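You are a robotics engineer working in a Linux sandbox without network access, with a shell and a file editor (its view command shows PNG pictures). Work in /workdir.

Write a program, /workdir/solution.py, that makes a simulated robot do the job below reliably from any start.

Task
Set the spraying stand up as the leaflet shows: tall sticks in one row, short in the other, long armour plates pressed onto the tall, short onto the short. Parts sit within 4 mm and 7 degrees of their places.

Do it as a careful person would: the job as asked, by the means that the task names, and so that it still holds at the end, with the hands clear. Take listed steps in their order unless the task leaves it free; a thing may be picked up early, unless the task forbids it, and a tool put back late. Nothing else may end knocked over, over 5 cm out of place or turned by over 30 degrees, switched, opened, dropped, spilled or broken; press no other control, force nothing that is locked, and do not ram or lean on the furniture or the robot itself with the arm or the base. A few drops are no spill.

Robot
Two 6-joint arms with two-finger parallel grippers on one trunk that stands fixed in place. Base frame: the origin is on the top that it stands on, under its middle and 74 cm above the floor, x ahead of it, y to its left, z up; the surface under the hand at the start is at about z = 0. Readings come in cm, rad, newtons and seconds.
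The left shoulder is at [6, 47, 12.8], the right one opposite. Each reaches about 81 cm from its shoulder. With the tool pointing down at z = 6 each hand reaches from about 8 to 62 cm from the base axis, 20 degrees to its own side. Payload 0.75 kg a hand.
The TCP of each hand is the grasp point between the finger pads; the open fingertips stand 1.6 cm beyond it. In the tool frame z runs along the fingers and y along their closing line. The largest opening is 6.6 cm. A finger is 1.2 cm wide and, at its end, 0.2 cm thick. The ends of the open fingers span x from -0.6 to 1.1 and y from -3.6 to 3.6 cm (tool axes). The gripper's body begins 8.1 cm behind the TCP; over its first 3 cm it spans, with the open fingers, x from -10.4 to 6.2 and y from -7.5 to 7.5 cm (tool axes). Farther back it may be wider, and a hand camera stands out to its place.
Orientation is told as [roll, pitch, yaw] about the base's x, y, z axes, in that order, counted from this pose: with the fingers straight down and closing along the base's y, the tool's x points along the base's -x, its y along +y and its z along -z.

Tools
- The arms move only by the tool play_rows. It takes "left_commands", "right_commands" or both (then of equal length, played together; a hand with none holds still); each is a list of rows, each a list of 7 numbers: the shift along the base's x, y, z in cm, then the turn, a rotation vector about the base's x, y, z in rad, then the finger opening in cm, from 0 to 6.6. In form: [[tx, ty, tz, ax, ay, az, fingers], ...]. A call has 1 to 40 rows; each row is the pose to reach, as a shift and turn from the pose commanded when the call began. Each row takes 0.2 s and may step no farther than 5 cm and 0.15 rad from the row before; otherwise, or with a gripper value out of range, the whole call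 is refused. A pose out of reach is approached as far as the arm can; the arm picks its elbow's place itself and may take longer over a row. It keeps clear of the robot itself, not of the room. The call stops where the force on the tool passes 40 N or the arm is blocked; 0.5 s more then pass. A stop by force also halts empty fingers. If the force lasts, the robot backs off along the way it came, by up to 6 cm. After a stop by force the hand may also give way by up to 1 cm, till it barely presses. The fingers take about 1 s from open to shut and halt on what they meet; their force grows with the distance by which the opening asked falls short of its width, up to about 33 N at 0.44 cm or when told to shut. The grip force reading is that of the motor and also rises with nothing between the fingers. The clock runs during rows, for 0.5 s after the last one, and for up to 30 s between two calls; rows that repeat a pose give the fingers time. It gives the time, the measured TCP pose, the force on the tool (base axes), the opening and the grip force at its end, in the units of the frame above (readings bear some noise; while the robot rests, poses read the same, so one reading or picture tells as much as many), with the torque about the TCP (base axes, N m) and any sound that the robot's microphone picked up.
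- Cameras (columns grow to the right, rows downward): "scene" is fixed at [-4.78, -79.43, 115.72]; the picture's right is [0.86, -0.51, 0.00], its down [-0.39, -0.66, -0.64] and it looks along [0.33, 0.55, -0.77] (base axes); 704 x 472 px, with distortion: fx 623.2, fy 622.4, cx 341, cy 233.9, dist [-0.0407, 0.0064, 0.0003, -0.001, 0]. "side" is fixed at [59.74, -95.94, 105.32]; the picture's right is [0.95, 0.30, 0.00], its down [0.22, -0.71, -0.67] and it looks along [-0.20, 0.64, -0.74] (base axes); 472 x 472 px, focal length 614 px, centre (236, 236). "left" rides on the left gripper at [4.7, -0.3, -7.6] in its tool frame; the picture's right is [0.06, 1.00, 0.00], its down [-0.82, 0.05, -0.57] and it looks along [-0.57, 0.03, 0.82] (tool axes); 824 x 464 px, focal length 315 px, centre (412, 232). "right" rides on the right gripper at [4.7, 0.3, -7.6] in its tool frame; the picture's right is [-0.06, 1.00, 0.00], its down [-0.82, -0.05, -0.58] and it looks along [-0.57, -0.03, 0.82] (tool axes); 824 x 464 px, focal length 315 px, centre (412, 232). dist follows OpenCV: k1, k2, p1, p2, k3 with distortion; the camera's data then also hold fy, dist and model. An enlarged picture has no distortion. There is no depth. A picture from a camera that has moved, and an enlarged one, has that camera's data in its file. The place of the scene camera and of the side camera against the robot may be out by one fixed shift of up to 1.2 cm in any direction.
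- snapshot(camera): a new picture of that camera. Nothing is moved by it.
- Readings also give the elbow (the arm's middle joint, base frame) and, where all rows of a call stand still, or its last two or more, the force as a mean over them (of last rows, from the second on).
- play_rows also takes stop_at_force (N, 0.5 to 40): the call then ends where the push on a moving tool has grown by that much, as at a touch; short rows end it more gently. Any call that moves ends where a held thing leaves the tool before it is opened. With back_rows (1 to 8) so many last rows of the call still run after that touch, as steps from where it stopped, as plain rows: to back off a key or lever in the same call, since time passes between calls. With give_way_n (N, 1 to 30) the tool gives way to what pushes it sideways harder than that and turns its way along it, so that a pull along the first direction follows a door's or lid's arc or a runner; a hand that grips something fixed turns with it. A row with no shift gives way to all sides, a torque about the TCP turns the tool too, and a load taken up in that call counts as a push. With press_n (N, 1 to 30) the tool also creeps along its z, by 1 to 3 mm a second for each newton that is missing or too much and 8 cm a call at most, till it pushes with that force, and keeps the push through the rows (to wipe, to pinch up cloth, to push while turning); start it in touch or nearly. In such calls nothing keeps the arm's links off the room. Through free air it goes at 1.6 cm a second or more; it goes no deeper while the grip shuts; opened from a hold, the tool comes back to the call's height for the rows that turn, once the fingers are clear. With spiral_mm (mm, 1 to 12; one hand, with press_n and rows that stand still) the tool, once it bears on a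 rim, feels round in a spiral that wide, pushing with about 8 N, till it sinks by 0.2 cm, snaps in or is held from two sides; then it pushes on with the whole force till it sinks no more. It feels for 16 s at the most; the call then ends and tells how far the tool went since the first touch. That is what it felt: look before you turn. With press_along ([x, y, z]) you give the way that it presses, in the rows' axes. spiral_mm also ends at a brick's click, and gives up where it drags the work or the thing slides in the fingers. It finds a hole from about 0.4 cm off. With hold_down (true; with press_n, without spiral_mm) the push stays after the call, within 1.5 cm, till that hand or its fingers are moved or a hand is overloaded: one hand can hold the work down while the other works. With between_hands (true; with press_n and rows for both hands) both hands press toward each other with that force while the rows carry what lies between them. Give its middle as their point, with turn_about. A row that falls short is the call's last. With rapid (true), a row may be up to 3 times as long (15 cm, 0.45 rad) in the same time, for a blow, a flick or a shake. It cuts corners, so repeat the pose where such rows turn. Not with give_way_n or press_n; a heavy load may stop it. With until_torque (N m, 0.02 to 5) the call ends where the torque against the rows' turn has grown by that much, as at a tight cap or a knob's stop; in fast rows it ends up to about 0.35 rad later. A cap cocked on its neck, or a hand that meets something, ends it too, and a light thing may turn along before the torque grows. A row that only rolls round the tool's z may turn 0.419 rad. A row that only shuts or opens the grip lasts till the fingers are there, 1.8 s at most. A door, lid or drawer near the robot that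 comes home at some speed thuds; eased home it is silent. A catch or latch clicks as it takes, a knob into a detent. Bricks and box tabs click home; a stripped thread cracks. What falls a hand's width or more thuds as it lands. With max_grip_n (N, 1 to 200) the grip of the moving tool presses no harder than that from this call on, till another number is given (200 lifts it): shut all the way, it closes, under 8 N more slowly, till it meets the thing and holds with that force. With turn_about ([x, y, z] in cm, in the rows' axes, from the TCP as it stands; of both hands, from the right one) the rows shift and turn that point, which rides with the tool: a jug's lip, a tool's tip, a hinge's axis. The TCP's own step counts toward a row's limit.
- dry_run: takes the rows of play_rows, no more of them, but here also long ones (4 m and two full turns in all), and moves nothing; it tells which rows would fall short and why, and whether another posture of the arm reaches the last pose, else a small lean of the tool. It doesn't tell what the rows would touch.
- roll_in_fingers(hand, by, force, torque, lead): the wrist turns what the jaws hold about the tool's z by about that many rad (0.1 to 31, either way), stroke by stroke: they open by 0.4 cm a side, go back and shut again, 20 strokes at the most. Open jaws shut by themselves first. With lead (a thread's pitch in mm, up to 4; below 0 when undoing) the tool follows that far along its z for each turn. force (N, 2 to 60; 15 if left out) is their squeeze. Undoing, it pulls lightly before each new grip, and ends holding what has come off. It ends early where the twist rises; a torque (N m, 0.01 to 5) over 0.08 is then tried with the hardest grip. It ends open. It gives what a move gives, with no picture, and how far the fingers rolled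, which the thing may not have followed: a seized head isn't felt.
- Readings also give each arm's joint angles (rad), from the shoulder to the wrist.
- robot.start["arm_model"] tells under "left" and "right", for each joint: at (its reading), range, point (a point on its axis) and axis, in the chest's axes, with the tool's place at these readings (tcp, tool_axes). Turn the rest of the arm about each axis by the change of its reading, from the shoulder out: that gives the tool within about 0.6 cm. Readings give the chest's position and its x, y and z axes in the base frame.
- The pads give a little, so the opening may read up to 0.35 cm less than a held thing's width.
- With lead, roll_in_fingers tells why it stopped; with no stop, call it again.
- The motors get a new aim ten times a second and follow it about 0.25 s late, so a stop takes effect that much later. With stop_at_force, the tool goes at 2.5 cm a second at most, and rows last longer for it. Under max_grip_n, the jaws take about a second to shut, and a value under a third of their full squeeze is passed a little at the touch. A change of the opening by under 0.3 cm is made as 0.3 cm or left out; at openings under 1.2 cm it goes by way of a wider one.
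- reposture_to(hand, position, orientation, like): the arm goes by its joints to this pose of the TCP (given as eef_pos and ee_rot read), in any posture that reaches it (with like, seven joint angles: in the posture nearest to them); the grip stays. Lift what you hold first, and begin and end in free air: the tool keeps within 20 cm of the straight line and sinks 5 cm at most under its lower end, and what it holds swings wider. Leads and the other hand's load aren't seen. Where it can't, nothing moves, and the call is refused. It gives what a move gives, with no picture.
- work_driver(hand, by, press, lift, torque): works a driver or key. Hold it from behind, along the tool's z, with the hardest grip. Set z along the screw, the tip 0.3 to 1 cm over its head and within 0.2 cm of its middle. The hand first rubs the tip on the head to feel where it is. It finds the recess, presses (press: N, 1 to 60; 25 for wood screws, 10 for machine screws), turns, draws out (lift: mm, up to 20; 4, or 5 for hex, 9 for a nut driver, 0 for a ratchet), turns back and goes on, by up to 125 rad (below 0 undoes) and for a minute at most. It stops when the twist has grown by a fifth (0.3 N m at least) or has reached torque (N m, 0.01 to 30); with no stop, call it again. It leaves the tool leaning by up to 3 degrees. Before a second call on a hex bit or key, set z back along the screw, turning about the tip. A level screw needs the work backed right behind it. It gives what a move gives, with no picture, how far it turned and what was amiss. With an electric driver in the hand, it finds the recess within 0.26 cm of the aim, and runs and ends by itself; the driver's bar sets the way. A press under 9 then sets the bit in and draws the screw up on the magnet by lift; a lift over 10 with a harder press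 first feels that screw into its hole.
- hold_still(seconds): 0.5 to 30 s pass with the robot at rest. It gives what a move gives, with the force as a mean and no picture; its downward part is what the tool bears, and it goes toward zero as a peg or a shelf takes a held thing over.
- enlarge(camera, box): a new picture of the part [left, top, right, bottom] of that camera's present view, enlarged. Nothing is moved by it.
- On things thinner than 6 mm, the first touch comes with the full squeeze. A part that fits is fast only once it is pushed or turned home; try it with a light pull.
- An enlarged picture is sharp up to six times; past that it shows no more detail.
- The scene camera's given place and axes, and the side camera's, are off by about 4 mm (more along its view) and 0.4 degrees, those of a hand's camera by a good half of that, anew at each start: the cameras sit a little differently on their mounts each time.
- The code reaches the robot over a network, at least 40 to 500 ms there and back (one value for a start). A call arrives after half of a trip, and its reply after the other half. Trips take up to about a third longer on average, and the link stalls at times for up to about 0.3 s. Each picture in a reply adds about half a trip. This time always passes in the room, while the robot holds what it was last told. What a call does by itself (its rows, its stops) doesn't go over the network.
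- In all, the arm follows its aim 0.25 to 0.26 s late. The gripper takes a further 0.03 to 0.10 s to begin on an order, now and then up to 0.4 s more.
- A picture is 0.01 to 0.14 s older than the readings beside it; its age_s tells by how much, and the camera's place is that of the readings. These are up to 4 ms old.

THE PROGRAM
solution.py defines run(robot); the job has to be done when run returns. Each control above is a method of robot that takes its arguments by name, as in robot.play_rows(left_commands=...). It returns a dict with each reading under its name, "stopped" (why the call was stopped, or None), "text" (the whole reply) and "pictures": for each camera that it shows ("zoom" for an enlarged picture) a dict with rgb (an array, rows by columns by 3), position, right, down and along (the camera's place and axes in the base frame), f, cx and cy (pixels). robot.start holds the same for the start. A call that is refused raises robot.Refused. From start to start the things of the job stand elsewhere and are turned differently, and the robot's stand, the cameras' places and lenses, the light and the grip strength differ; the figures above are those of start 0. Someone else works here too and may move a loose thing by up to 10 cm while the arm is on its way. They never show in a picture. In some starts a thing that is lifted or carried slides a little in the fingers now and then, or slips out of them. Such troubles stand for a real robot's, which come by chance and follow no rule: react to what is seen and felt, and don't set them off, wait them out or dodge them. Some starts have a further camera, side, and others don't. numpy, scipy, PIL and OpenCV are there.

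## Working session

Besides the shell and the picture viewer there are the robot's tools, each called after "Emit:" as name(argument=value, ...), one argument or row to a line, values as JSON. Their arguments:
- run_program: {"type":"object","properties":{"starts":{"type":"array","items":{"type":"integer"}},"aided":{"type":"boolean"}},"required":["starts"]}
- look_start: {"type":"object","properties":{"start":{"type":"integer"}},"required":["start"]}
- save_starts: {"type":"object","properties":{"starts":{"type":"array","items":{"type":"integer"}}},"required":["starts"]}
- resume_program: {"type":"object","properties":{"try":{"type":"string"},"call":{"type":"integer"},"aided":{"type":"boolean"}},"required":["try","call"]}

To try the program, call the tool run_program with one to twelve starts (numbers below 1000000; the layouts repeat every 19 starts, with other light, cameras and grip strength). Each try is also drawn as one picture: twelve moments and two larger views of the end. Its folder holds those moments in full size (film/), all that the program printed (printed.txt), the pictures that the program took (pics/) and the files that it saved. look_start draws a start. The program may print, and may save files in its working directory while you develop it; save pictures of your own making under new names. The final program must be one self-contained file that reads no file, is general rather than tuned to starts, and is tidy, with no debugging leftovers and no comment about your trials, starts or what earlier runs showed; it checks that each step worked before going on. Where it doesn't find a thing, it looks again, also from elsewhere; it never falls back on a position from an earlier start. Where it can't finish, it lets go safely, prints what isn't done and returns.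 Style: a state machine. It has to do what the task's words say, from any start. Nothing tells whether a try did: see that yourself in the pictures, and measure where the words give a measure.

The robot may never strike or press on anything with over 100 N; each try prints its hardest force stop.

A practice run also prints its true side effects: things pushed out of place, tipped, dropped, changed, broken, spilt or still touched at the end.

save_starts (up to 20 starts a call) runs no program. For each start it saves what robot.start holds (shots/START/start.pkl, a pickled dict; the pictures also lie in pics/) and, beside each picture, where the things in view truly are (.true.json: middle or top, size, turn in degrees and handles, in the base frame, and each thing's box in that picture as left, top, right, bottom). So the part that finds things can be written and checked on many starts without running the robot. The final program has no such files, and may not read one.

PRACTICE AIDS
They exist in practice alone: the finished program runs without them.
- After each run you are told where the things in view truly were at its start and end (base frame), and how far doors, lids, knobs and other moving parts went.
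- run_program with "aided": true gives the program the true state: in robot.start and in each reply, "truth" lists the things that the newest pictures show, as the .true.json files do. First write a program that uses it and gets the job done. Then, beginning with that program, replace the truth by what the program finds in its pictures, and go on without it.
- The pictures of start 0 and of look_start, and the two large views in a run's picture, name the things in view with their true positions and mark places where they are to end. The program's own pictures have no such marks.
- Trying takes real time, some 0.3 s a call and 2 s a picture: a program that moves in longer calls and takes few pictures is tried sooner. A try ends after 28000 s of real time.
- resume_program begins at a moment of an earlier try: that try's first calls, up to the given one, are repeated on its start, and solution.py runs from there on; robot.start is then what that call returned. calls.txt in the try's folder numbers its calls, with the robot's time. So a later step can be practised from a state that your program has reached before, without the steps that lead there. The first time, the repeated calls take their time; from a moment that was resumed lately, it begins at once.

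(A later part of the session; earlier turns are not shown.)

```bash
cd /workdir; cat src/60_world.py; cat dev/dbg.py dev/fault.py dev/stop.py
```

```text
# -------------------------------------------------------------------- world

class World:
    """What is known of the table: its fixtures, the loose parts and the parts on the stand."""
    TABLE_LOW, TABLE_HIGH = np.array([2.0, -58.0]), np.array([66.0, 58.0])
    ARM_BASE_HALF, MAST_HALF = (10.0, 10.0, 1.2), (5.0, 5.0, 3.0)
    ARM_BASE_GUARD, MAST_GUARD = (11.3, 11.1, 8.7), (6.3, 6.3, 6.9)

    def __init__(self, calibration, mat, arms):
        self.calibration, self.mat, self.arms = calibration, mat, arms
        self.racks = {}
        self.leaflet = None
        self.loose = []
        self.mounted = {}
        self.cells = np.mgrid[self.TABLE_LOW[0]:self.TABLE_HIGH[0]:2.5, self.TABLE_LOW[1]:self.TABLE_HIGH[1]:2.5,
                              0:1].reshape(3, -1).T
        self.unseen, self.doubts = np.zeros((2, len(self.cells)))

    def seat(self, kind, hole):
        """The pose in which a part belongs."""
        return self.calibration.stand @ flat_pose(*HOLES[hole, :2], 90 * DEG, STAND_TOP + kind.seat)

    def grounds(self):
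        """The boxes on which parts can lie."""
        stand = self.calibration.stand
        boxes = [(pose((40, 0, -5)), (200, 200, 5)), (self.mat, (*MAT_HALF, MAT_TOP)), (stand, (*STAND_HALF, STAND_TOP))]
        for side in (-1, 1):
            boxes.append((stand @ pose((side * (STAND_HALF[0] + 0.6), 0, 1.3)), (0.6, 2.7, 0.6)))
            boxes.append((stand @ pose((0, side * (STAND_HALF[1] + 0.6), 1.3)), (2.7, 0.6, 0.6)))
        return boxes + [(rack, RACK_HALF) for rack in self.racks.values()]

    def _leaflet_card(self):
        """The leaflet's face; until it is found, one that may stand anywhere behind the mat."""
        foot = self.mat @ pose((MAT_HALF[0] + 2, 0, 0)) if self.leaflet is None else self.leaflet
        width = LEAFLET_WIDTH + (20 if self.leaflet is None else 1)
        slope = pose((0, 0, 0.5), rot(-EY * LEAFLET_SLOPE))
        return foot @ slope @ pose((LEAFLET_LENGTH / 2 - 0.5, 0, -1.5)), (LEAFLET_LENGTH / 2 + 0.5, width / 2, 1.5)

    def fixtures(self):
        boxes = [self._leaflet_card(), (pose((0, 0, 3)), self.MAST_HALF), (pose((0, 0, 60)), (2.5, 2.5, 60))]
        for x, y, _ in (arm.kin.shoulder for arm in self.arms):
            boxes += [(pose((x, y, 1.2)), self.ARM_BASE_HALF), (pose((x, y, 7)), (6, 6, 7))]
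        return boxes

    def guards(self):
        """The boxes round the robot's body that its controller lets no hand enter, going by its own readings."""
        return [(pose(), self.MAST_GUARD)] + [(pose(arm.kin.shoulder * [1, 1, 0]), half) for arm in self.arms
                                              for half in (self.ARM_BASE_GUARD, (5.8, 5.8, 17.0))]

    def part_boxes(self, without=None):
        return [(part.T, part.kind.half) for part in [*self.loose, *self.mounted.values()] if part is not without]

    def solids(self, without=None):
        return Solids(self.grounds() + self.fixtures() + self.part_boxes(without))

    def is_ready(self, kind, place):
        """Whether a part can go there now: the place is free and, on the stand, a plate finds its stick."""
        bare = isinstance(kind, Plate) and place.mount and (kind.stick, place.mount[1]) not in self.mounted
        return not bare and self.is_free(kind, place.T)

    def is_free(self, kind, T, only=None):
        """Whether a part could take this pose without touching a loose one, or only this one."""
        boxes = [(part.T, part.kind.half) for part in self.loose if only in (None, part)]
        return not boxes or (Solids(boxes).distance(apply(T, kind.balls[:, :3])) - kind.balls[:, 3]).min() > -0.35

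    def open_places(self, kind):
        """The places on the stand that still wait for a part of this kind."""
        return [Place(self.seat(kind, hole), mount=(kind, hole)) for hole in STEPS[kind]
                if (kind, hole) not in self.mounted]

    def free_spots(self, kind):
        """A few points on the mat, between the arms, with room round them for a part."""
        spots = apply(self.mat, [(x, y, MAT_TOP + 1) for x in (-11, -8, -5) for y in np.arange(-20, 21, 2.5)])
        room = Solids(self.grounds()[2:] + self.part_boxes()).distance(spots) - kind.half.max()
        merit = np.where(room > 1.2, np.minimum(room, 3.5) - 0.25 * np.abs(spots[:, 1]), -np.inf)
        for _ in range(3):
            if np.isfinite(merit.max()):
                spot = spots[merit.argmax()]
                merit[np.linalg.norm(spots - spot, axis=1) < 4.5] = -np.inf
                yield spot

    def holes_for(self, kind):
        """The open places of this kind on the stand and, for a stick, those in the racks."""
        holes = [hole for rack in self.racks.values() for hole in apply(rack, RACK_HOLES) if isinstance(kind, Stick)]
        places = [Place(pose(hole + kind.seat * EZ), in_hole=True) for hole in holes] + self.open_places(kind)
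        return [place for place in places if self.is_ready(kind, place)]

    def resting_places(self, kind, upright=False):
        """Where a part can be put down for the time being: in empty holes and on the mat."""
        places = [Place(place.T, in_hole=True) for place in self.holes_for(kind) if isinstance(kind, Stick)]
        places += [Place(pose((*spot[:2], MAT_TOP + np.abs(rest[2]) @ kind.half), rot(EZ * yaw * DEG) @ rest))
                   for spot in self.free_spots(kind) for rest in kind.RESTS
                   for yaw in range(0, 180 if rest[2, 2] > 0.9 else 360, 30)]
        places.sort(key=lambda place: place.T[2, 2] < 0.9)
        return [place for place in places if place.T[2, 2] > 0.9 or not upright]

    def skew(self, mount):
        """By how much a mounted part was last seen turned out of line."""
        return offset(self.seat(*mount), self.mounted[mount].T)[5]

    def missing(self, kind):
        """How many parts of this kind are neither mounted nor known to lie somewhere."""
        return len(self.open_places(kind)) - sum(part.kind is kind for part in self.loose)

    def suspect(self, point=None):
        """Marks the table as worth another search: most of all round this point, else round the mat."""
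        self.cells[:, 2] = Solids(self.grounds()).height(self.cells) + 0.8
        if point is None:
            away = np.linalg.norm(np.maximum(np.abs(apply(inv(self.mat), self.cells))[:, :2] - MAT_HALF, 0), axis=1)
        else:
            away = np.linalg.norm(self.cells[:, :2] - point[:2], axis=1)
        exposed = Solids(self.fixtures()).hit(self.cells + 40 * EZ, -EZ) > 40
        self.unseen = np.maximum(self.unseen, exposed / (1 + (away / 9) ** 2) ** 1.5)

    def forget(self, part):
        if part in self.loose:
            self.loose.remove(part)
            self.suspect(part.centre)

    def strike_off(self, mount):
        """Notes that a mounted part is gone from its place."""
        if mount in self.mounted:
            self.suspect(self.mounted.pop(mount).centre)

    def _cover(self, view):
        rays = self.cells - view.eye
        shown = view.shows(self.cells) & (self.solids().hit(view.eye, rays) > 1)
        self.unseen *= 1 - 0.95 * shown * ramp(rays @ view.T[:3, 2], 55, 20) * steepness(view.eye, self.cells)

    def sight(self, view, centre, radius, without=None):
        """The view cropped to a place, with all that stands before it masked out; None if out of the picture."""
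        crop = view.cropped(centre, radius)
        if crop is not None:
            grid, (height, width) = crop.pixel_grid(3), crop.rgb.shape[:2]
            rays = unit(crop.rays(grid))
            depth = self.solids(without).hit(crop.eye, rays)
            nearer = depth < rays @ (centre - crop.eye)
            met = crop.eye + np.where(nearer, depth, 0)[..., None] * rays
            table_behind = np.any(np.abs(apply(inv(self.mat), crop.on_level(grid, 0.0))[..., :2]) > MAT_HALF, -1)
            hidden = (nearer & (met[..., 2] > centre[2] - 0.2) & (np.linalg.norm(met - centre, axis=-1) > 1.0)
                      & (table_behind | (met[..., 2] > MAT_TOP + 0.1)))
            bare = depth >= Solids(self.grounds()).hit(crop.eye, rays)
            hidden, bare = (mask.repeat(3, 0).repeat(3, 1)[:height, :width] for mask in (hidden, bare))
            crop.masks["free"][hidden] = 0
            crop.masks["bare"] = grown(bare.astype(np.uint8) * 255, -3)
        return crop

    def sight_of(self, view, part):
        """The same for a part; None unless most of it shows."""
        sight = self.sight(view, part.centre, max(np.linalg.norm(part.kind.half), 2.5) + 0.6, part)
        shown = sight is not None and sight.shows(part.kind.core(part.T)).mean() > 0.7
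        return sight if shown else None

    def fit_resting(self, kind, T, sights):
        """Fits a part that is mounted, stands in a hole, lies on the ground or leans on an edge."""
        centre, grounds = T[:3, 3], Solids(self.grounds())
        if isinstance(kind, Plate) and centre[2] > STAND_TOP + kind.seat - 1:
            return fit_pose(kind, T, sights, pose(centre), (0.3, 0.3, 0.2, 2 * DEG, 2 * DEG, 0.5))
        if isinstance(kind, Stick) and T[2, 2] > 0.9:
            foot = pose((*centre[:2], grounds.height(centre)))
            return fit_pose(kind, shifted(foot, kind.seat * EZ), sights, foot, (0.7, 0.7, 0.1, DEG, DEG, 1e-3))
        levels = grounds.height(apply(T, LATTICE * (kind.half + 0.4)))
        ground = levels[np.abs(levels - centre[2] + kind.depth(T)).argmin()]
        level = pose(centre, kind.levelled(T[:3, :3]))
        leaning = np.ptp(levels) > 0.1 and not is_near(T, level, 1, 6 * DEG)
        T, give = (T, 7 * DEG) if leaning else (level, 0.7 * DEG)
        for _ in range(1 + leaning):
            T = shifted(T, (ground + kind.depth(T) - T[2, 3]) * EZ)
            fit = fit_pose(kind, T, sights, pose(T[:3, 3]), (2, 2, 0.04 + 0.06 * leaning, give, give, 0.5))
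            T = fit.T
        return fit

    def _is_borne(self, fit):
        """Whether a loose part could rest like that: not sunk in the ground, and with something under its middle."""
        if fit.T[2, 3] > STAND_TOP + fit.kind.seat - 1 or (isinstance(fit.kind, Stick) and fit.T[2, 2] > 0.9):
            return True
        points = apply(fit.T, LATTICE * fit.kind.half)
        gaps = Solids(self.grounds()).distance(points)
        feet = points[gaps < 0.3, :2] - fit.T[:2, 3]
        return gaps.min() > -0.35 and len(feet) > 0 and (feet @ circle(np.zeros(3), 1, 8)[0][:, :2].T).max(0).min() > -0.3

    def _best_fit(self, guesses, sights):
        """The likeliest of these guesses, fitted."""
        fits = [self.fit_resting(kind, T, sights) for kind, T in guesses]
        weights = np.array([min(sight.scale_at(fits[0].T[:3, 3]), 20) for sight in sights]) ** 2
        costs = [np.average([fit.kind.mismatch(sight, fit.T) for sight in sights], weights=weights)
                 - 0.3 * fit.found + 0.3 * (not self._is_borne(fit)) + 0.03 * fit.kind.oddness(fit.T) for fit in fits]
        return fits[np.argmin(costs)]

    def _unexplained(self, view, without=None):
        """The view with all masked out that known things account for."""
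        known, rest = view.blank(), copy.copy(view)
        for T, half in [self._leaflet_card()] + self.part_boxes(without):
            view.silhouette(apply(T, np.mgrid[-1:1:9j, -1:1:9j, -1:1:2j].reshape(3, -1).T * half), known)
        for hole in apply(self.calibration.stand, HOLES):
            view.silhouette(circle(hole, RING_RADIUS + 0.1, 10)[0], known)
        rest.masks = dict(view.masks, free=view.masks["free"] & ~grown(known, 1))
        return rest

    def _blobs(self, view, colour):
        """Outlines of the patches of this colour, and the ground under each."""
        patches = (view.masks[colour] & view.masks["free"] > 127).astype(np.uint8)
        grounds = Solids([(shifted(T, 0.6 * EZ), half) for T, half in self.grounds()])
        for contour in cv2.findContours(grown(grown(patches, -1), 1), cv2.RETR_EXTERNAL, cv2.CHAIN_APPROX_NONE)[0]:
            blob = contour[:, 0].astype(float)
            ray = view.rays(blob.mean(0))
            if ray[2] > -0.3 * np.linalg.norm(ray):
                continue
            point = view.eye + grounds.hit(view.eye, ray) * ray
            scale = view.scale_at(point)
            if (scale > 6 and 0.7 < cv2.contourArea(contour) / scale ** 2 < 22
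                    and np.all(point[:2] > self.TABLE_LOW) and np.all(point[:2] < self.TABLE_HIGH)):
                yield blob, point

    def _guesses(self, view, blob, point, colour):
        """The likeliest kinds and poses for a blob: flat on each level near it, or leaning from one to another."""
        kinds = [kind for kind in STEPS if kind.colour == colour]
        if isinstance(kinds[0], Stick):
            return [(kinds[0], T) for T in kinds[0].guesses(view, point, Solids(self.grounds()))]
        ring, _, outward = circle(point, 2.2, 24)
        levels = Solids(self.grounds()).height(ring).round(1)
        supports = [(level, np.eye(3)) for level in np.unique(levels)]
        if len(supports) > 1:
            axis = unit(np.cross(levels @ outward, EZ))
            supports += [(levels.min(), rot(axis * lean * DEG)) for lean in (13, 27)]
        guesses = []
        for ground, tilt in supports:
            ranked = sorted(guesses_from_blob(view, blob, ground, tilt, kinds), key=lambda guess: guess[0])
            guesses += [guess for guess in ranked if guess[0] < ranked[0][0] + 0.1][:8]
        return [(kind, T) for error, kind, T in guesses if error < 0.35]

    @staticmethod
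    def _credible(fit, sight):
        return fit.seen > 0.55 and fit.found > 0.55 and fit.kind.shows_in(sight, fit.T)

    def study(self, part, view):
        """Judges anew what a loose part is and how it lies; tells whether the view bears it out."""
        sight = self.sight_of(view, part)
        if sight is None:
            return False
        guesses = [(part.kind, part.T)]
        if isinstance(part.kind, Plate) or not part.upright:
            rest = self._unexplained(view, part)
            for blob, point in self._blobs(rest, part.kind.colour):
                if np.linalg.norm(point - part.centre) < 2:
                    guesses += self._guesses(rest, blob, point, part.kind.colour)
        sights = [sight] + part.sights
        fit = self._best_fit(guesses, sights)
        if not self._credible(fit, sight) and part.sights:
            sights = [sight]
            fit = self._best_fit(guesses, sights)
        if not self._credible(fit, sight):
            return False
        part.kind, part.T = fit.kind, closest_twin(fit.kind, fit.T, part.T)
        part.sights = sights[:1] + sorted(sights[1:], key=lambda old: -old.scale_at(part.centre))[:2]
        return True

    def _fit_seated(self, kind, seat, sight):
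        """Fits a part that stands in a hole or sits on a pin, however it is turned there."""
        turns = (0, -20, 20, -45, 45, 70, -70) if isinstance(kind, Plate) else (0,)
        return self._best_fit([(kind, seat @ flat_pose(0, 0, turn * DEG)) for turn in turns], [sight])

    def verify(self, mount, view):
        """Whether the view shows a mounted part well, and at its place; one that is plainly gone is struck off."""
        part, seat = self.mounted[mount], self.seat(*mount)
        part.T = seat @ flat_pose(0, 0, self.skew(mount))
        sight, plate = self.sight_of(view, part), isinstance(part.kind, Plate)
        if sight is None or sight.scale_at(part.centre) < 10 or (plate and steepness(view.eye, part.centre) < 0.75):
            return False
        fit = self._fit_seated(part.kind, seat, sight)
        if self._credible(fit, sight) and np.linalg.norm(fit.T[:3, 3] - seat[:3, 3]) < 0.7:
            part.T = closest_twin(part.kind, fit.T, seat)
            return True
        if sight.colour_at(part.kind.colour, part.kind.core(seat)).mean() < 0.3:
            self.strike_off(mount)
        return False

    def _presence(self, view, part):
        """How much of a part shows its colour where it should be, and the sight; nan where the view can't tell."""
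        sight = self.sight_of(view, part)
        if sight is None or sight.scale_at(part.centre) < 6 or part.kind.end_on(part.T, view.eye):
            return np.nan, None
        return sight.colour_at(part.kind.colour, part.kind.core(part.T)).mean(), sight

    def _scan_seats(self, view):
        """Keeps track of the bare sticks on the stand, and finds parts that got into a hole or onto a pin unnoticed."""
        for kind, hole in list(self.mounted):
            bare = isinstance(kind, Stick) and sum(other == hole for _, other in self.mounted) == 1
            if bare and self._presence(view, self.mounted[kind, hole])[0] < 0.1:
                self.strike_off((kind, hole))
        for kind in STEPS:
            for place in self.holes_for(kind) if self.missing(kind) > 0 else []:
                presence, sight = self._presence(view, Part(kind, place.T))
                if presence > (0.6 if isinstance(kind, Stick) else 0.4):
                    self._add(self._fit_seated(kind, place.T, sight), sight, place.mount)

    def scan(self, view):
        """Drops the parts that are gone, refines the loose ones that show well and adds new ones."""
        self._cover(view)
        for part in list(self.loose):
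            presence, sight = self._presence(view, part)
            scales = [old.scale_at(part.centre) for old in part.sights]
            if presence < 0.15:
                self.forget(part)
            elif sight and (len(scales) < 2 or sight.scale_at(part.centre) > 1.5 * max(scales)):
                self.study(part, view)
        self._scan_seats(view)
        rest = self._unexplained(view)
        for colour in [kind.colour for kind in (TALL_STICK, SHORT_STICK) if self.missing(kind) > 0] + [Plate.colour]:
            for blob, point in self._blobs(rest, colour):
                guesses = self._guesses(rest, blob, point, colour)
                sight = self.sight(view, point, 3.0 if colour == "grey" else 6.0) if guesses else None
                if sight is not None:
                    self._add(self._best_fit(guesses, [sight]), sight)

    def add_rack(self, kind, rack, views):
        """Takes in a rack and the sticks that stand in it, and sets the rack right by them."""
        self.racks[kind] = rack
        parts = [Part(kind, pose(hole + kind.seat * EZ)) for hole in apply(rack, RACK_HOLES)]
        self.loose += parts
        shifts = []
        for part in parts:
            sights = [sight for sight in (self.sight_of(view, part) for view in views) if sight is not None]
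            part.sights = sorted(sights, key=lambda sight: -sight.scale_at(part.centre))[:3]
            if part.sights:
                fit = self.fit_resting(kind, part.T, part.sights)
                shifts.append(fit.T[:3, 3] - part.centre)
                part.T = fit.T
        if shifts:
            self.racks[kind] = shifted(rack, np.median(shifts, 0) * [1, 1, 0])

    def _add(self, fit, sight, mount=None):
        """Takes in a new part; if it does not show well enough, its place is marked for a closer look."""
        if Solids(self.part_boxes() + self.fixtures()).distance(fit.kind.core(fit.T)).min() < -0.1:
            return
        part = Part(fit.kind, fit.T, [sight])
        vague = isinstance(fit.kind, Plate) and (fit.seen < 0.75 or fit.found < 0.7 or not self._is_borne(fit))
        if vague or not self._credible(fit, sight):
            cell = np.linalg.norm(self.cells - part.centre, axis=1).argmin()
            self.doubts[cell] += 1
            self.unseen[cell] += 20 * ramp(fit.found, 0.4, 0.9) / self.doubts[cell] ** 2
        elif mount:
            self.mounted[mount] = part
        else:
            self.loose.append(part)




import pickle,time,traceback,builtins
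np.set_printoptions(precision=2,suppress=True,linewidth=200)
class Spy:
    def __init__(s,robot): s.r=robot; s.calls=[]; s.start=robot.start; s.Refused=robot.Refused; s.last=robot.start
    def __getattr__(s,n):
        f=getattr(s.r,n)
        def g(**k):
            r=f(**k); s.last=r; s.calls.append((n,k,{a:b for a,b in r.items() if a not in('pictures','text')})); return r
        return g
class DevJob(Job):
    STOP=None
    def __init__(s,robot):
        super().__init__(robot);s.log=[];s.f=open('trace.txt','w');s.state=None;s.t0=time.time()
    def note(s,*a): builtins.print(*a,file=s.f,flush=True)
    def step(s,state):
        s.state=state;t=time.process_time();n=len(s.robot.calls)
        new=super().step(state)
        x=''
        if state is State.CHOOSE and new is State.APPROACH:
            l=s.leg;x=f'{l.arm.name} {l.part.kind.name} {l.part.centre} up{l.part.T[2,:3]} w{l.width} -> {l.place.mount[1] if l.place.mount else l.place.T[:3,3]} cost {l.cost:.1f} z{(l.part.T@l.grasp)[:3,2]}'
        if state in(State.ORIENT,State.SEARCH) and s.world: x=str([s.world.missing(k) for k in STEPS])
        if s.hold and hasattr(s.hold,'fit'): x+=f' hold {s.hold.T[:3,3]} found {s.hold.fit.found:.2f} seen {s.hold.fit.seen:.2f} miss {np.array(s.miss())}'
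        if state is State.CHECK and s.place.mount in s.world.mounted: x=str(offset(s.world.seat(*s.place.mount),s.world.mounted[s.place.mount].T)*[1,1,1,57,57,57])+str(s.world.mounted[s.place.mount].home)
        s.note(f"{state.name}>{new.name} call {n}-{len(s.robot.calls)} look {len(s.log)} t {s.robot.last.get('t')} cpu {time.process_time()-t:.1f} {x}")
        if s.STOP and s.STOP(s): return State.FINISH
        return new
    def look(s):
        v=super().look();w=s.world;h=s.hold
        s.log.append(dict(state=s.state.name,call=len(s.robot.calls),arm=s.arm.name,T=v.T,tool=v.tool,q=s.arm.q,opening=s.arm.opening,marks=v.marks,stand=w.calibration.stand,mat=w.mat,bal=s.balance[s.arm.name],
            racks={k.name:r for k,r in w.racks.items()},leaflet=w.leaflet,loose=[(p.kind.name,p.T) for p in w.loose],mounted=[(k.name,i) for k,i in w.mounted],hold=h and (h.kind.name,h.T,h.width),
            target=s.leg and (s.leg.part.kind.name,s.leg.part.T),truth=s.robot.last.get('truth'),x=w.calibration.x.copy()))
        return v
def run(robot):
    global print
    job=DevJob(Spy(robot));count=[0]
    def print(*a):
        job.note('##',*a)
        if isinstance(a[0],str) and a[0].startswith(('Could','Not','The')):
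            count[0]+=1
            if count[0]<5 or not a[0].startswith('Could'): builtins.print(str(a[0])[:150])
    try: job.run()
    except Exception: builtins.print(traceback.format_exc()[-700:]);job.note(traceback.format_exc())
    finally:
        pickle.dump(job.log,open('log.pkl','wb'));pickle.dump(job.robot.calls,open('calls.pkl','wb'));job.f.close()
        builtins.print('real',round(time.time()-job.t0),'cpu',round(time.process_time()),'troubles',job.troubles)
class FaultJob(DevJob):
    """Practice only: lets go of some parts in mid-air to exercise the recovery."""
    def __init__(s,robot):
        super().__init__(robot);s.picks=0
        g=np.random.default_rng(int(abs(robot.start['left_eef_pos'][0])*1000+abs(robot.start['right_eef_pos'][1])*100))
        s.plan={int(g.integers(1,5)):g.choice(['CARRY','ALIGN']),int(g.integers(6,10)):g.choice(['CARRY','ALIGN']),int(g.integers(11,19)):g.choice(['CARRY','ALIGN'])}
    def step(s,state):
        if state is State.GRIP: s.picks+=1
        if s.hold and s.plan.get(s.picks)==state.name:
            del s.plan[s.picks];builtins.print('drop',s.hold.kind.name,state.name);s.note('## DROP')
            s.arm.set_grip(s.arm.opening+1.2);s.arm.set_grip(0)
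        return super().step(state)
DevJob=FaultJob
Job.MAX_TROUBLES=25
Job.MAX_TROUBLES=12
```

```bash
cd /workdir; cat src/70_plan.py; cat dev/lv.py; ls runs; ls runs/019* -d
```

```text
# ----------------------------------------------------------------- planning

BACK_OFF, LIFT = 5.0, 3.2
MARGINS, MARGIN_COSTS = (0.75, 0.4, 0.25), (0.0, 0.5, 2.0)


def corridor(tools):
    """Round each grasp: the poses that the open hand passes, then those of the laden one."""
    return np.array([tools, backed(tools, BACK_OFF / 2), backed(tools, BACK_OFF),
                     shifted(tools, LIFT / 2 * EZ), shifted(tools, LIFT * EZ)])


class Room:
    """The free space round one arm."""

    def __init__(self, world, arm, without=None):
        self.arm = arm
        grounds = world.grounds()
        table, (mat, half) = grounds[:2]
        self.floor = Solids([table, (mat, np.add(half, (0.25, 0.25, 0)))])
        self.things = Solids(grounds[2:] + world.fixtures() + world.part_boxes(without))
        self.parts, self.guards = Solids(world.part_boxes(without)), Solids(world.guards())

    def gaps(self, q, balls):
        """For each posture, how far these balls of the hand keep from the floor and from all else."""
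        tools, joints = self.arm.bones(q)
        elbow, wrist = joints[..., 1:2, :], joints[..., 2:, :]
        centres, as_read = (balls[:, :3] @ T[..., :3, :3].swapaxes(-1, -2) + T[..., None, :3, 3]
                            for T in (tools, self.arm.kin.forward(q)))
        forearm = wrist + np.array([[0.2], [0.4], [0.6]]) * (elbow - wrist)
        jutting = (balls[:, 3] > 1) & (np.hypot(balls[:, 0], balls[:, 1]) > 4)
        own = np.linalg.norm(centres[..., jutting, None, :] - forearm[..., None, :, :], axis=-1).min(-1)
        own = np.minimum((own - balls[jutting, 3] - 2.5).min(-1), (self.guards.distance(as_read) - balls[:, 3]).min(-1) + 0.7)
        others = np.minimum((self.things.distance(centres) - balls[:, 3]).min(-1),
                            self.things.distance(forearm).min(-1) - 3.5)
        return (self.floor.distance(centres) - balls[:, 3]).min(-1), np.minimum(others, own)

    def strain(self, tools, widths):
        """What it costs the arm to take these grasps, as if nothing stood in the way; inf where it can't."""
        tilt = np.arccos(np.clip(-tools[..., 2, 2], -1, 1))
        use = tilt < 63 * DEG
        cost = np.full(use.shape, np.inf)
        if use.any():
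            tips = np.vstack([finger_corners(0, side, FINGER[:1]) for side in (-1, 1)])
            spread = np.broadcast_to(widths, use.shape)[use, None, None] / 2 + MARGINS[1]
            tips = tips + spread * np.outer(np.repeat([-1, 1], 4), EY)
            tips = tips @ tools[use][:, :3, :3].swapaxes(1, 2) + tools[use][:, None, :3, 3]
            use[use] = self.floor.distance(tips).min(-1) > 0.06
        if use.any():
            q = self.arm.joints_for(corridor(tools[use])[::2])
            comfort = self.arm.kin.comfort(q).min(0)
            total = (1.5 * ramp(comfort, 0.35, 0.0) ** 2 + 0.15 * np.abs(q[0, :, 3]) + 0.1 * np.abs(q[0, :, 5])
                     + 2.5 * ramp(tilt[use], 22 * DEG, 63 * DEG) ** 2)
            cost[use] = np.where(comfort > 0.03, total, np.inf)
        return cost

    def crowding(self, tools, width):
        """What the things near the hand add to the cost of these grasps, and how far to open for each."""
        def gap(q, opening):
            floor, others = self.gaps(q, hand_balls(opening))
            return np.minimum(np.where(floor > 0.03, 8 * floor, -1), others).min(0)

        q = self.arm.joints_for(corridor(tools))
        openings = np.minimum(width + 2 * np.array(MARGINS), WIDE_OPEN)
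        gaps = np.minimum([gap(q[:3], opening) for opening in openings], gap(q[3:], width))
        costs = 2.5 * ramp(gaps, 1.4, 0.2) ** 2 + 24 * ramp(gaps, 0.25, -0.35) + np.c_[list(MARGIN_COSTS)]
        costs[~(gaps > -0.35)] = np.inf
        return costs.min(0), openings[costs.argmin(0)]

    def obscurity(self, tools, point):
        """From 0 to 1, how nearly other parts hide this point from the hand's camera while both come down."""
        line = point + np.linspace(0.25, 0.9, 12)[:, None, None] * ((tools @ self.arm.eye)[:, :3, 3] - point)
        return ramp(self.parts.distance(np.vstack([line + lift * EZ for lift in (0.8, 2.0)])).min(0), 0.6, 0.1)

    def opening_for(self, tool, width):
        """How far to open for this one grasp; None if it can't be taken."""
        if np.isfinite(self.strain(tool[None], width)[0]):
            costs, openings = self.crowding(tool[None], width)
            if np.isfinite(costs[0]):
                return openings[0]
        return None

    def _leeway(self, waypoints, balls):
        """By how much a path keeps the distance that is asked of it, and its least distance."""
        pieces = [np.linspace(a, b, int(np.abs(b - a).max() / 0.03) + 2) for a, b in zip(waypoints, waypoints[1:])]
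        q = np.vstack(pieces)
        floor, others = self.gaps(q, balls)
        gaps = np.minimum(floor, others)
        way = 8 * np.r_[0, np.cumsum(np.abs(np.diff(q, axis=0)).max(1))]
        asked = np.minimum(np.minimum(gaps[0] + way, gaps[-1] + way[-1] - way) - 0.25, 2.0)
        return (gaps - asked).min(), gaps.min() - min(gaps[0], gaps[-1], 0.8)

    def _detours(self, start, goal):
        """Joint waypoints between two postures: the plainest first, then some at random."""
        kin, random = self.arm.kin, np.random.default_rng(0)
        up = np.eye(6)[1] * kin.signs[1]
        lifts = sorted(itertools.product((0, 0.12, 0.25, 0.45), repeat=2), key=sum)
        drawn_in = kin.inverse(pose(kin.shoulder + (30, 0, 14), tool_rotation(0, 15 * DEG)))
        ends = [np.r_[q[0], drawn_in[1:5], q[5]] for q in (start, goal)]
        yield from ([start + a * up, goal + b * up] for a, b in lifts)
        yield from ([start + a * up, *ends, goal + b * up] for a, b in lifts)
        for _ in range(300):
            shares = np.sort(random.uniform(-0.3, 1.3, (2, 6)).clip(0, 1), 0)
            vias = start + shares * (goal - start) + random.normal(0, 0.15, (2, 6)) + random.uniform(0, 0.4) * up
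            if kin.comfort(vias).min() > 0.03:
                yield [start + random.uniform(0, 0.15) * up, *vias, goal + random.uniform(0, 0.15) * up]

    def path(self, goal, balls):
        """Joint waypoints from where the arm is to the posture goal, or None."""
        start, best = self.arm.q, (-np.inf, None)
        if self.arm.kin.comfort(goal) < 0:
            return None
        for count, detour in enumerate(self._detours(start, goal)):
            waypoints = [start, *detour, goal]
            leeway, least = self._leeway(waypoints, balls)
            if least > -0.3 and leeway > best[0]:
                best = leeway, [b for a, b in zip(waypoints, waypoints[1:]) if np.any(a != b)] or [goal]
            if best[0] >= -0.01 * max(count - 30, 0):
                break
        return best[1]


class Reach:
    """What it costs each arm to hold a part with each grasp in one place; crowding is added when asked for."""
    UNCHECKED = 0.1

    def __init__(self, rooms, kind, place, grasps, settling=(0,)):
        self.rooms, self.place, self.grasps = rooms, place, grasps
        self.base = apply(place.T, kind.hull[:, 2].min() * EZ)
        poses, extras = [], []
        for roll in settling:
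            tipped = place.T @ pose(rotation=rot(EX * roll))
            rise = (np.abs(tipped[2, :3]) - np.abs(place.T[2, :3])) @ kind.half
            poses += list(shifted(tipped, rise * EZ) @ kind.SYMMETRIES)
            extras += [0.8 * (roll != 0)] * len(kind.SYMMETRIES)
        self.poses = np.array(poses)
        self.tools = self.poses[:, None] @ grasps.tools
        self.costs = np.array([room.strain(self.tools, grasps.widths) for room in rooms]) + np.c_[extras]
        if place.in_hole or place.mount:
            self.costs[..., ~grasps.firm] = np.inf
        self.best = self.costs.min(1) + self.UNCHECKED
        self.choices = {}

    def shun(self, part):
        """Makes a part dearer by its failures, and most of all the grasps like those that failed."""
        self.costs += 1.5 * part.failures
        for arm, tool in part.failed_grasps:
            cosines = (np.einsum("...ij,ij->...", self.tools[..., :3, :3], tool[:3, :3]) - 1) / 2
            index = [room.arm for room in self.rooms].index(arm)
            self.costs[index] += 4 * ramp(np.arccos(cosines.clip(-1, 1)), 40 * DEG, 5 * DEG)
        self.best = self.costs.min(1) + self.UNCHECKED

    def check(self, arm, grasp):
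        """Works out the true cost; tells whether it was known before."""
        if (arm, grasp) in self.choices:
            return True
        costs = self.costs[arm, :, grasp]
        order = np.argsort(costs)[:max(1, min(12, np.isfinite(costs).sum()))]
        self.best[arm, grasp], self.choices[arm, grasp] = np.inf, None
        if np.isfinite(costs[order[0]]):
            crowding, openings = self.rooms[arm].crowding(self.tools[order, grasp], self.grasps.widths[grasp])
            if self.place.in_hole or self.place.mount:
                crowding += 1.5 * self.rooms[arm].obscurity(self.tools[order, grasp], self.base)
            k = np.argmin(costs[order] + crowding)
            self.best[arm, grasp] = costs[order[k]] + crowding[k]
            self.choices[arm, grasp] = self.poses[order[k]], openings[k]
        return False


@dataclass
class Leg:
    """One transfer of a part: by which arm and grasp (the tool in the part's axes), and where to."""
    cost: float
    arm: Arm
    part: Part
    grasp: np.ndarray
    width: float
    opening: float
    place: Place


class Planner:
    """Finds the cheapest way for parts of one kind to their places, by way of resting places if need be."""
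    LEG_COST = 2.0

    def __init__(self, world, kind, parts):
        self.world, self.kind, self.arms = world, kind, world.arms
        self.rooms = [Room(world, arm) for arm in self.arms]
        self.sources = []
        for part in parts:
            rooms = [Room(world, arm, part) for arm in self.arms]
            self.sources.append(Reach(rooms, kind, Place(part.T, part=part), kind.grasps))
            self.sources[-1].shun(part)
        self.stages = None

    def _stage(self):
        places = self.world.resting_places(self.kind)
        self.stages = [(Reach(self.rooms, self.kind, place, self.kind.grasps, self.kind.SETTLING),
                        Reach(self.rooms, self.kind, place, self.kind.grasps)) for place in places]

    def _cheapest(self, goals, stages):
        """The cheapest chain of (reach, arm, grasp) by the costs as they are known so far, and its cost."""
        takes, puts = self.sources + [take for _, take in stages], goals + [put for put, _ in stages]
        take = np.array([reach.best for reach in takes]) + self.kind.grasps.costs + self.LEG_COST
        put = np.array([reach.best for reach in puts])
        to_go = np.r_[np.zeros(len(goals)), np.full(len(stages), np.inf)]
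        for _ in range(4):
            held = put + to_go[:, None, None]
            totals = (take + held.min(0)).reshape(len(takes), -1)
            to_go[len(goals):] = totals[len(self.sources):].min(1)
        index = totals[:len(self.sources)].min(1).argmin()
        cost, chain = totals[index].min(), []
        while np.isfinite(cost):
            arm, grasp = np.unravel_index(totals[index].argmin(), put.shape[1:])
            target = held[:, arm, grasp].argmin()
            chain += [(takes[index], arm, grasp), (puts[target], arm, grasp)]
            if target < len(goals):
                break
            index = target - len(goals) + len(self.sources)
        return cost, chain

    def _settled(self, goals, stages):
        while True:
            cost, chain = self._cheapest(goals, stages)
            if all([reach.check(arm, grasp) for reach, arm, grasp in chain]):
                return cost, chain

    def route(self, places, direct=False):
        """The first leg of the cheapest way to any of these places, or None."""
        if not self.sources or not places:
            return None
        goals = [Reach(self.rooms, self.kind, place, self.kind.grasps) for place in places]
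        cost, chain = self._settled(goals, [])
        if cost > 2 * self.LEG_COST + 1 and not direct:
            if self.stages is None:
                self._stage()
            cost, chain = self._settled(goals, [stage for stage in self.stages
                                                if all(np.linalg.norm(stage[0].place.T[:2, 3] - place.T[:2, 3]) > 1
                                                       for place in places if place.mount)])
        if not chain:
            return None
        (source, arm, grasp), (target, _, _) = chain[:2]
        taken, opening = source.choices[arm, grasp]
        part, grasps = source.place.part, self.kind.grasps
        return Leg(cost, self.arms[arm], part, inv(part.T) @ taken @ grasps.tools[grasp],
                   grasps.widths[grasp], opening, target.place)


def find_handle(world, part, T):
    """A leg that takes a mounted plate by its sides as if it had the pose T, or None."""
    grasps, place = part.kind.grasps, Place(T, in_hole=True)
    reach = Reach([Room(world, arm, part) for arm in world.arms], part.kind, place, grasps)
    reach.shun(part)
    while True:
        arm, grasp = np.unravel_index(np.argmin(reach.best + grasps.costs), reach.best.shape)
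        if np.isinf(reach.best[arm, grasp]):
            return None
        if reach.check(arm, grasp):
            taken, opening = reach.choices[arm, grasp]
            return Leg(reach.best[arm, grasp], world.arms[arm], part, inv(T) @ taken @ grasps.tools[grasp],
                       grasps.widths[grasp], opening, place)


def find_drops(world, hold):
    """Tool poses, the best first, that bring a part down on a free spot of the mat, however it is held."""
    turns = np.array([pose(rotation=tool_rotation(yaw * DEG, lean * DEG))
                      for yaw in range(0, 360, 30) for lean in range(-50, 51, 10)])
    balls = hold.balls()
    lowest = (turns[:, 2, :3] @ balls[:, :3].T - balls[:, 3]).min(1)
    middles = turns[:, :3, :3] @ hold.T[:3, 3]
    room, drops = Room(world, hold.arm), []
    for spot in world.free_spots(hold.kind):
        tools = shifted(turns, np.c_[spot[:2] - middles[:, :2], MAT_TOP + 0.15 - lowest])
        costs = room.strain(tools, hold.width) + 3 * (middles[:, 2] - lowest)
        usable = np.flatnonzero(np.isfinite(costs))
        if len(usable):
            costs[usable] += room.crowding(tools[usable], hold.width)[0]
            drops += [(costs[k], tools[k]) for k in np.argsort(costs)[:3] if np.isfinite(costs[k])]
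    return [tool for _, tool in sorted(drops, key=lambda drop: drop[0])]


def find_vantage(world, points, weights, at_work, random):
    """The arm and the tool pose from which most of these weighted points show, or None."""
    count, solids, best = 400, world.solids(), (0.0, None)
    targets = points[random.choice(len(points), count, p=weights / weights.sum())]
    tools = np.array([pose(target, tool_rotation(random.uniform(-np.pi, np.pi), random.uniform(-15, 40) * DEG))
                      for target in targets])
    for arm in world.arms:
        camera = arm.camera_in_tool()
        aims = apply(camera, np.outer(random.uniform(16, 25, count), unit((0, -0.3, 1))))
        poses = shifted(tools, -np.einsum("nij,nj->ni", tools[:, :3, :3], aims))
        q = arm.joints_for(poses)
        use = arm.kin.comfort(q) > 0.1
        poses, q, cameras = poses[use], q[use], poses[use] @ camera
        x, y, z = np.moveaxis((points - cameras[:, None, :3, 3]) @ cameras[:, :3, :3], -1, 0)
        clear_of_fingers = (y < -0.15 * z) | (np.abs(x) < 0.28 * z)
        worth = weights * (np.abs(x) < 1.15 * z) * (np.abs(y) < 0.65 * z) * clear_of_fingers
        worth *= ramp(z, 55, 20) * steepness(cameras[:, None, :3, 3], points) ** 2
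        worth *= (1 + 0.3 * (arm is at_work)) / (1 + 0.08 * np.abs(q - arm.q).max(-1, keepdims=True))
        ranking = np.argsort(-worth.sum(1))[:40]
        if len(ranking):
            roomy = np.minimum(*Room(world, arm).gaps(q[ranking], hand_balls(WIDE_OPEN))) > 1.8
            for k in ranking[roomy][:12]:
                eye = cameras[k, :3, 3]
                score = np.sum(worth[k] * (solids.hit(eye, points - eye) > 0.95))
                best = max(best, (score, (arm, poses[k])), key=lambda entry: entry[0])
    return best[1]


import pickle,numpy as np,sys,cv2,json,time
sys.path.insert(0,'/workdir/dev')
from lib import *
np.set_printoptions(precision=2,suppress=True,linewidth=200)
def mkview(e):
    v=View(e['p'],e['bal']);v.T=e['T'];v.tool=e['tool'];v.raw=e['p']['rgb'];v.tag=e.get('tag','');v.e=e
    if e['p']['f']<400: v.hide_fingers(e['opening'])
    return v
def load(run): return pickle.load(open(f'/workdir/runs/{run}/log.pkl','rb'))
def sheet(ims,n=2,scale=1,name='z'):
    ims=list(ims)
    while len(ims)%n: ims.append(ims[0]*0)
    im=np.vstack([np.hstack(ims[i:i+n]) for i in range(0,len(ims),n)])
    if scale!=1: im=cv2.resize(im,None,fx=scale,fy=scale,interpolation=cv2.INTER_AREA)
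    cv2.imwrite(f'/workdir/v/{name}.png',im[:,:,::-1])
def drawbox(im,v,T,half,col=(0,255,0),k=1,o=(0,0)):
    import itertools
    C=np.array(list(itertools.product((-1,1),repeat=3)))
    for i in range(8):
        for j in range(i):
            if np.abs(C[i]-C[j]).sum()==2:
                p=(v.project(apply(T,np.linspace(C[i],C[j],12)*half))-o+0.5)*k-0.5;p=p[np.isfinite(p).all(1)&(np.abs(p)<5000).all(1)]
                if len(p)>1: cv2.polylines(im,[(p*16).astype(np.int32)],False,col,1,cv2.LINE_AA,4)
def truth(s):
    import re
    out=[];on=False
    for l in open('/workdir/v/a1.txt'):
        if l.startswith('start'): on=int(l.split()[1])==s%19;continue
        if on:
            m=re.match(r'\s*(\w+) .*?(\w+) (\[.*?\]) (\[.*?\]) (\S+) (\S+)',l);out.append((m[1]+' '+m[2],np.array(eval(m[3])),float(m[5]),float(m[6]),eval(m[4])))
    return out
def mkworld(L):
    S=L[-1]['stand'];cal=Calibration(('left','right'),np.r_[S[:2,3],np.arctan2(S[1,0],S[0,0])])
    return World(cal,L[0]['mat'],[(6,47,0),(6,-47,0)])
KINDS={k.name:k for k in STEPS}
def load2(run):
    import glob,os
    L=load(run);P=sorted((f for f in glob.glob(f'/workdir/runs/{run}/pics/*.png') if not os.path.basename(f).startswith('000')),key=lambda f:int(os.path.basename(f).split('_')[0]))
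    assert len(P)>=len(L),(len(P),len(L))
    for e,f in zip(L,P): e['file']=f
    return L
def view2(e):
    p=json.load(open(e['file'][:-3]+'json'));p['rgb']=cv2.imread(e['file'])[:,:,::-1]
    v=View(p,e['bal']);v.T=e['T'];v.tool=e['tool'];v.raw=np.ascontiguousarray(p['rgb']);v.e=e;v.marks=e['marks'];v.hide_fingers(e['opening']);v.blend_label(e['mat']);return v
class FakeArm:
    def __init__(s,y): s.kin=type('K',(),dict(shoulder=np.array([6,y,12.8])))
def world2(e,parts=True):
    S=e['stand'];cal=Calibration(('left','right'),np.r_[S[:2,3],np.arctan2(S[1,0],S[0,0])])
    w=World(cal,e['mat'],[FakeArm(47),FakeArm(-47)]);w.racks={KINDS[k]:r for k,r in e['racks'].items()};w.leaflet=e['leaflet']
    if parts:
        w.loose=[Part(KINDS[k],T) for k,T in e['loose']];w.mounted={(KINDS[k],i):Part(KINDS[k],w.seat(KINDS[k],i)) for k,i in e['mounted']}
    return w
def to_true(e,start):
    T=truth(start);m=np.mean([t[1][:2] for t in T if 'stick' in t[0]],0)-[8.65,0]
    return flat_pose(*m,0)@inv(e['mat'])
def tname(t): n=t['name'].split();return n[0]+' '+n[-1]
def crop_draw(v,centre,half,k,draw):
    c=v.project(centre);o=np.maximum((c-half).astype(int),0);im=np.zeros((2*half,2*half,3),np.uint8);a=v.raw[o[1]:o[1]+2*half,o[0]:o[0]+2*half];im[:a.shape[0],:a.shape[1]]=a
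    im=cv2.resize(im,None,fx=k,fy=k,interpolation=cv2.INTER_CUBIC)
    def dots(P,col):
        for p in v.project(P):
            if np.isfinite(p).all(): cv2.circle(im,tuple(((p-o+.5)*k-.5).round().astype(int)),1,col,-1)
    draw(dots);return im
def outline_pts(kind,T,v): return apply(T,kind.outline(apply(inv(T),v.eye))[0])

def plot(x,y,c=None,xr=None,yr=None,title='',w=300,h=300):
    x,y=np.asarray(x,float),np.asarray(y,float);xr=xr or (np.nanmin(x),np.nanmax(x)+1e-9);yr=yr or (np.nanmin(y),np.nanmax(y)+1e-9)
    im=np.full((h,w,3),255,np.uint8);X=lambda v:int((v-xr[0])/(xr[1]-xr[0])*(w-1));Y=lambda v:int((yr[1]-v)/(yr[1]-yr[0])*(h-1))
    for v in np.linspace(*yr,9): cv2.line(im,(0,Y(v)),(w,Y(v)),(220,220,220))
    cv2.line(im,(X(0),0),(X(0),h),(150,150,150));cv2.line(im,(0,Y(0)),(w,Y(0)),(150,150,150));cv2.rectangle(im,(0,0),(w-1,h-1),(0,0,0))
    c=np.zeros(len(x)) if c is None else np.asarray(c,float);c=(c-c.min())/(np.ptp(c)+1e-9)
    for a,b,k in zip(x,y,c):
        if np.isfinite(a+b): cv2.circle(im,(X(a),Y(np.clip(b,*yr))),2,(int(255*k),60,int(255-255*k)),-1)
    cv2.putText(im,f'{title} y{yr[0]:.3g}..{yr[1]:.3g}',(4,14),0,0.45,(0,0,0),1,cv2.LINE_AA);return im
class FakeRobot:
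    def __init__(s,n): s.start=pickle.load(open(f'/workdir/shots/{n%19}/start.pkl','rb'))
def world3(e,st):
    """world with real arms at a log entry"""
    w=world2(e);w.calibration.x=e['x'].copy();r=FakeRobot(st);w.arms=[Arm(r,h,w.calibration) for h in('left','right')]
    for a in w.arms: a.q=a.kin.inverse(pose(a.kin.shoulder+(27,0,11),tool_rotation(0,10*DEG)))
    a=w.arms[e['arm']=='right'];a.q=e['q'];a.opening=e['opening'];return w,a
def yl(T):
    z=T[:3,2];y=T[:3,1];h=np.arctan2(-y[0],y[1]);d=np.array([np.cos(h),np.sin(h),0]);return f'{h/DEG:.0f}/{np.arctan2(z@d,-z[2])/DEG:.0f}'
002_start0
003_start0
004_start0
004_start19
005_start0
005_start3
005_start9
006_start0
006_start3
007_start0
008_start3
009_start3
010_start3
011_start3
012_start3
013_start0
013_start6
014_start0
014_start6
015_start0
015_start6
016_start1
016_start2
016_start3
016_start5
016_start6
016_start9
017_start6
017_start9
018_start21
018_start22
018_start24
018_start25
018_start26
018_start27
018_start28
018_start29
018_start30
018_start33
018_start35
018_start36
019_start37
019_start38
019_start39
019_start41
019_start42
019_start44
019_start46
019_start48
019_start50
019_start51
020_start42
021_start42
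022_start42
023_start42
024_start21
024_start24
024_start26
024_start29
024_start33
024_start38
024_start41
024_start42
024_start44
024_start5
025_start42
026_start29
027_start42
028_start52
028_start53
028_start54
028_start55
028_start56
028_start57
028_start58
028_start59
028_start60
028_start61
028_start62
028_start63
runs/019_start37
runs/019_start38
runs/019_start39
runs/019_start41
runs/019_start42
runs/019_start44
runs/019_start46
runs/019_start48
runs/019_start50
runs/019_start51
```

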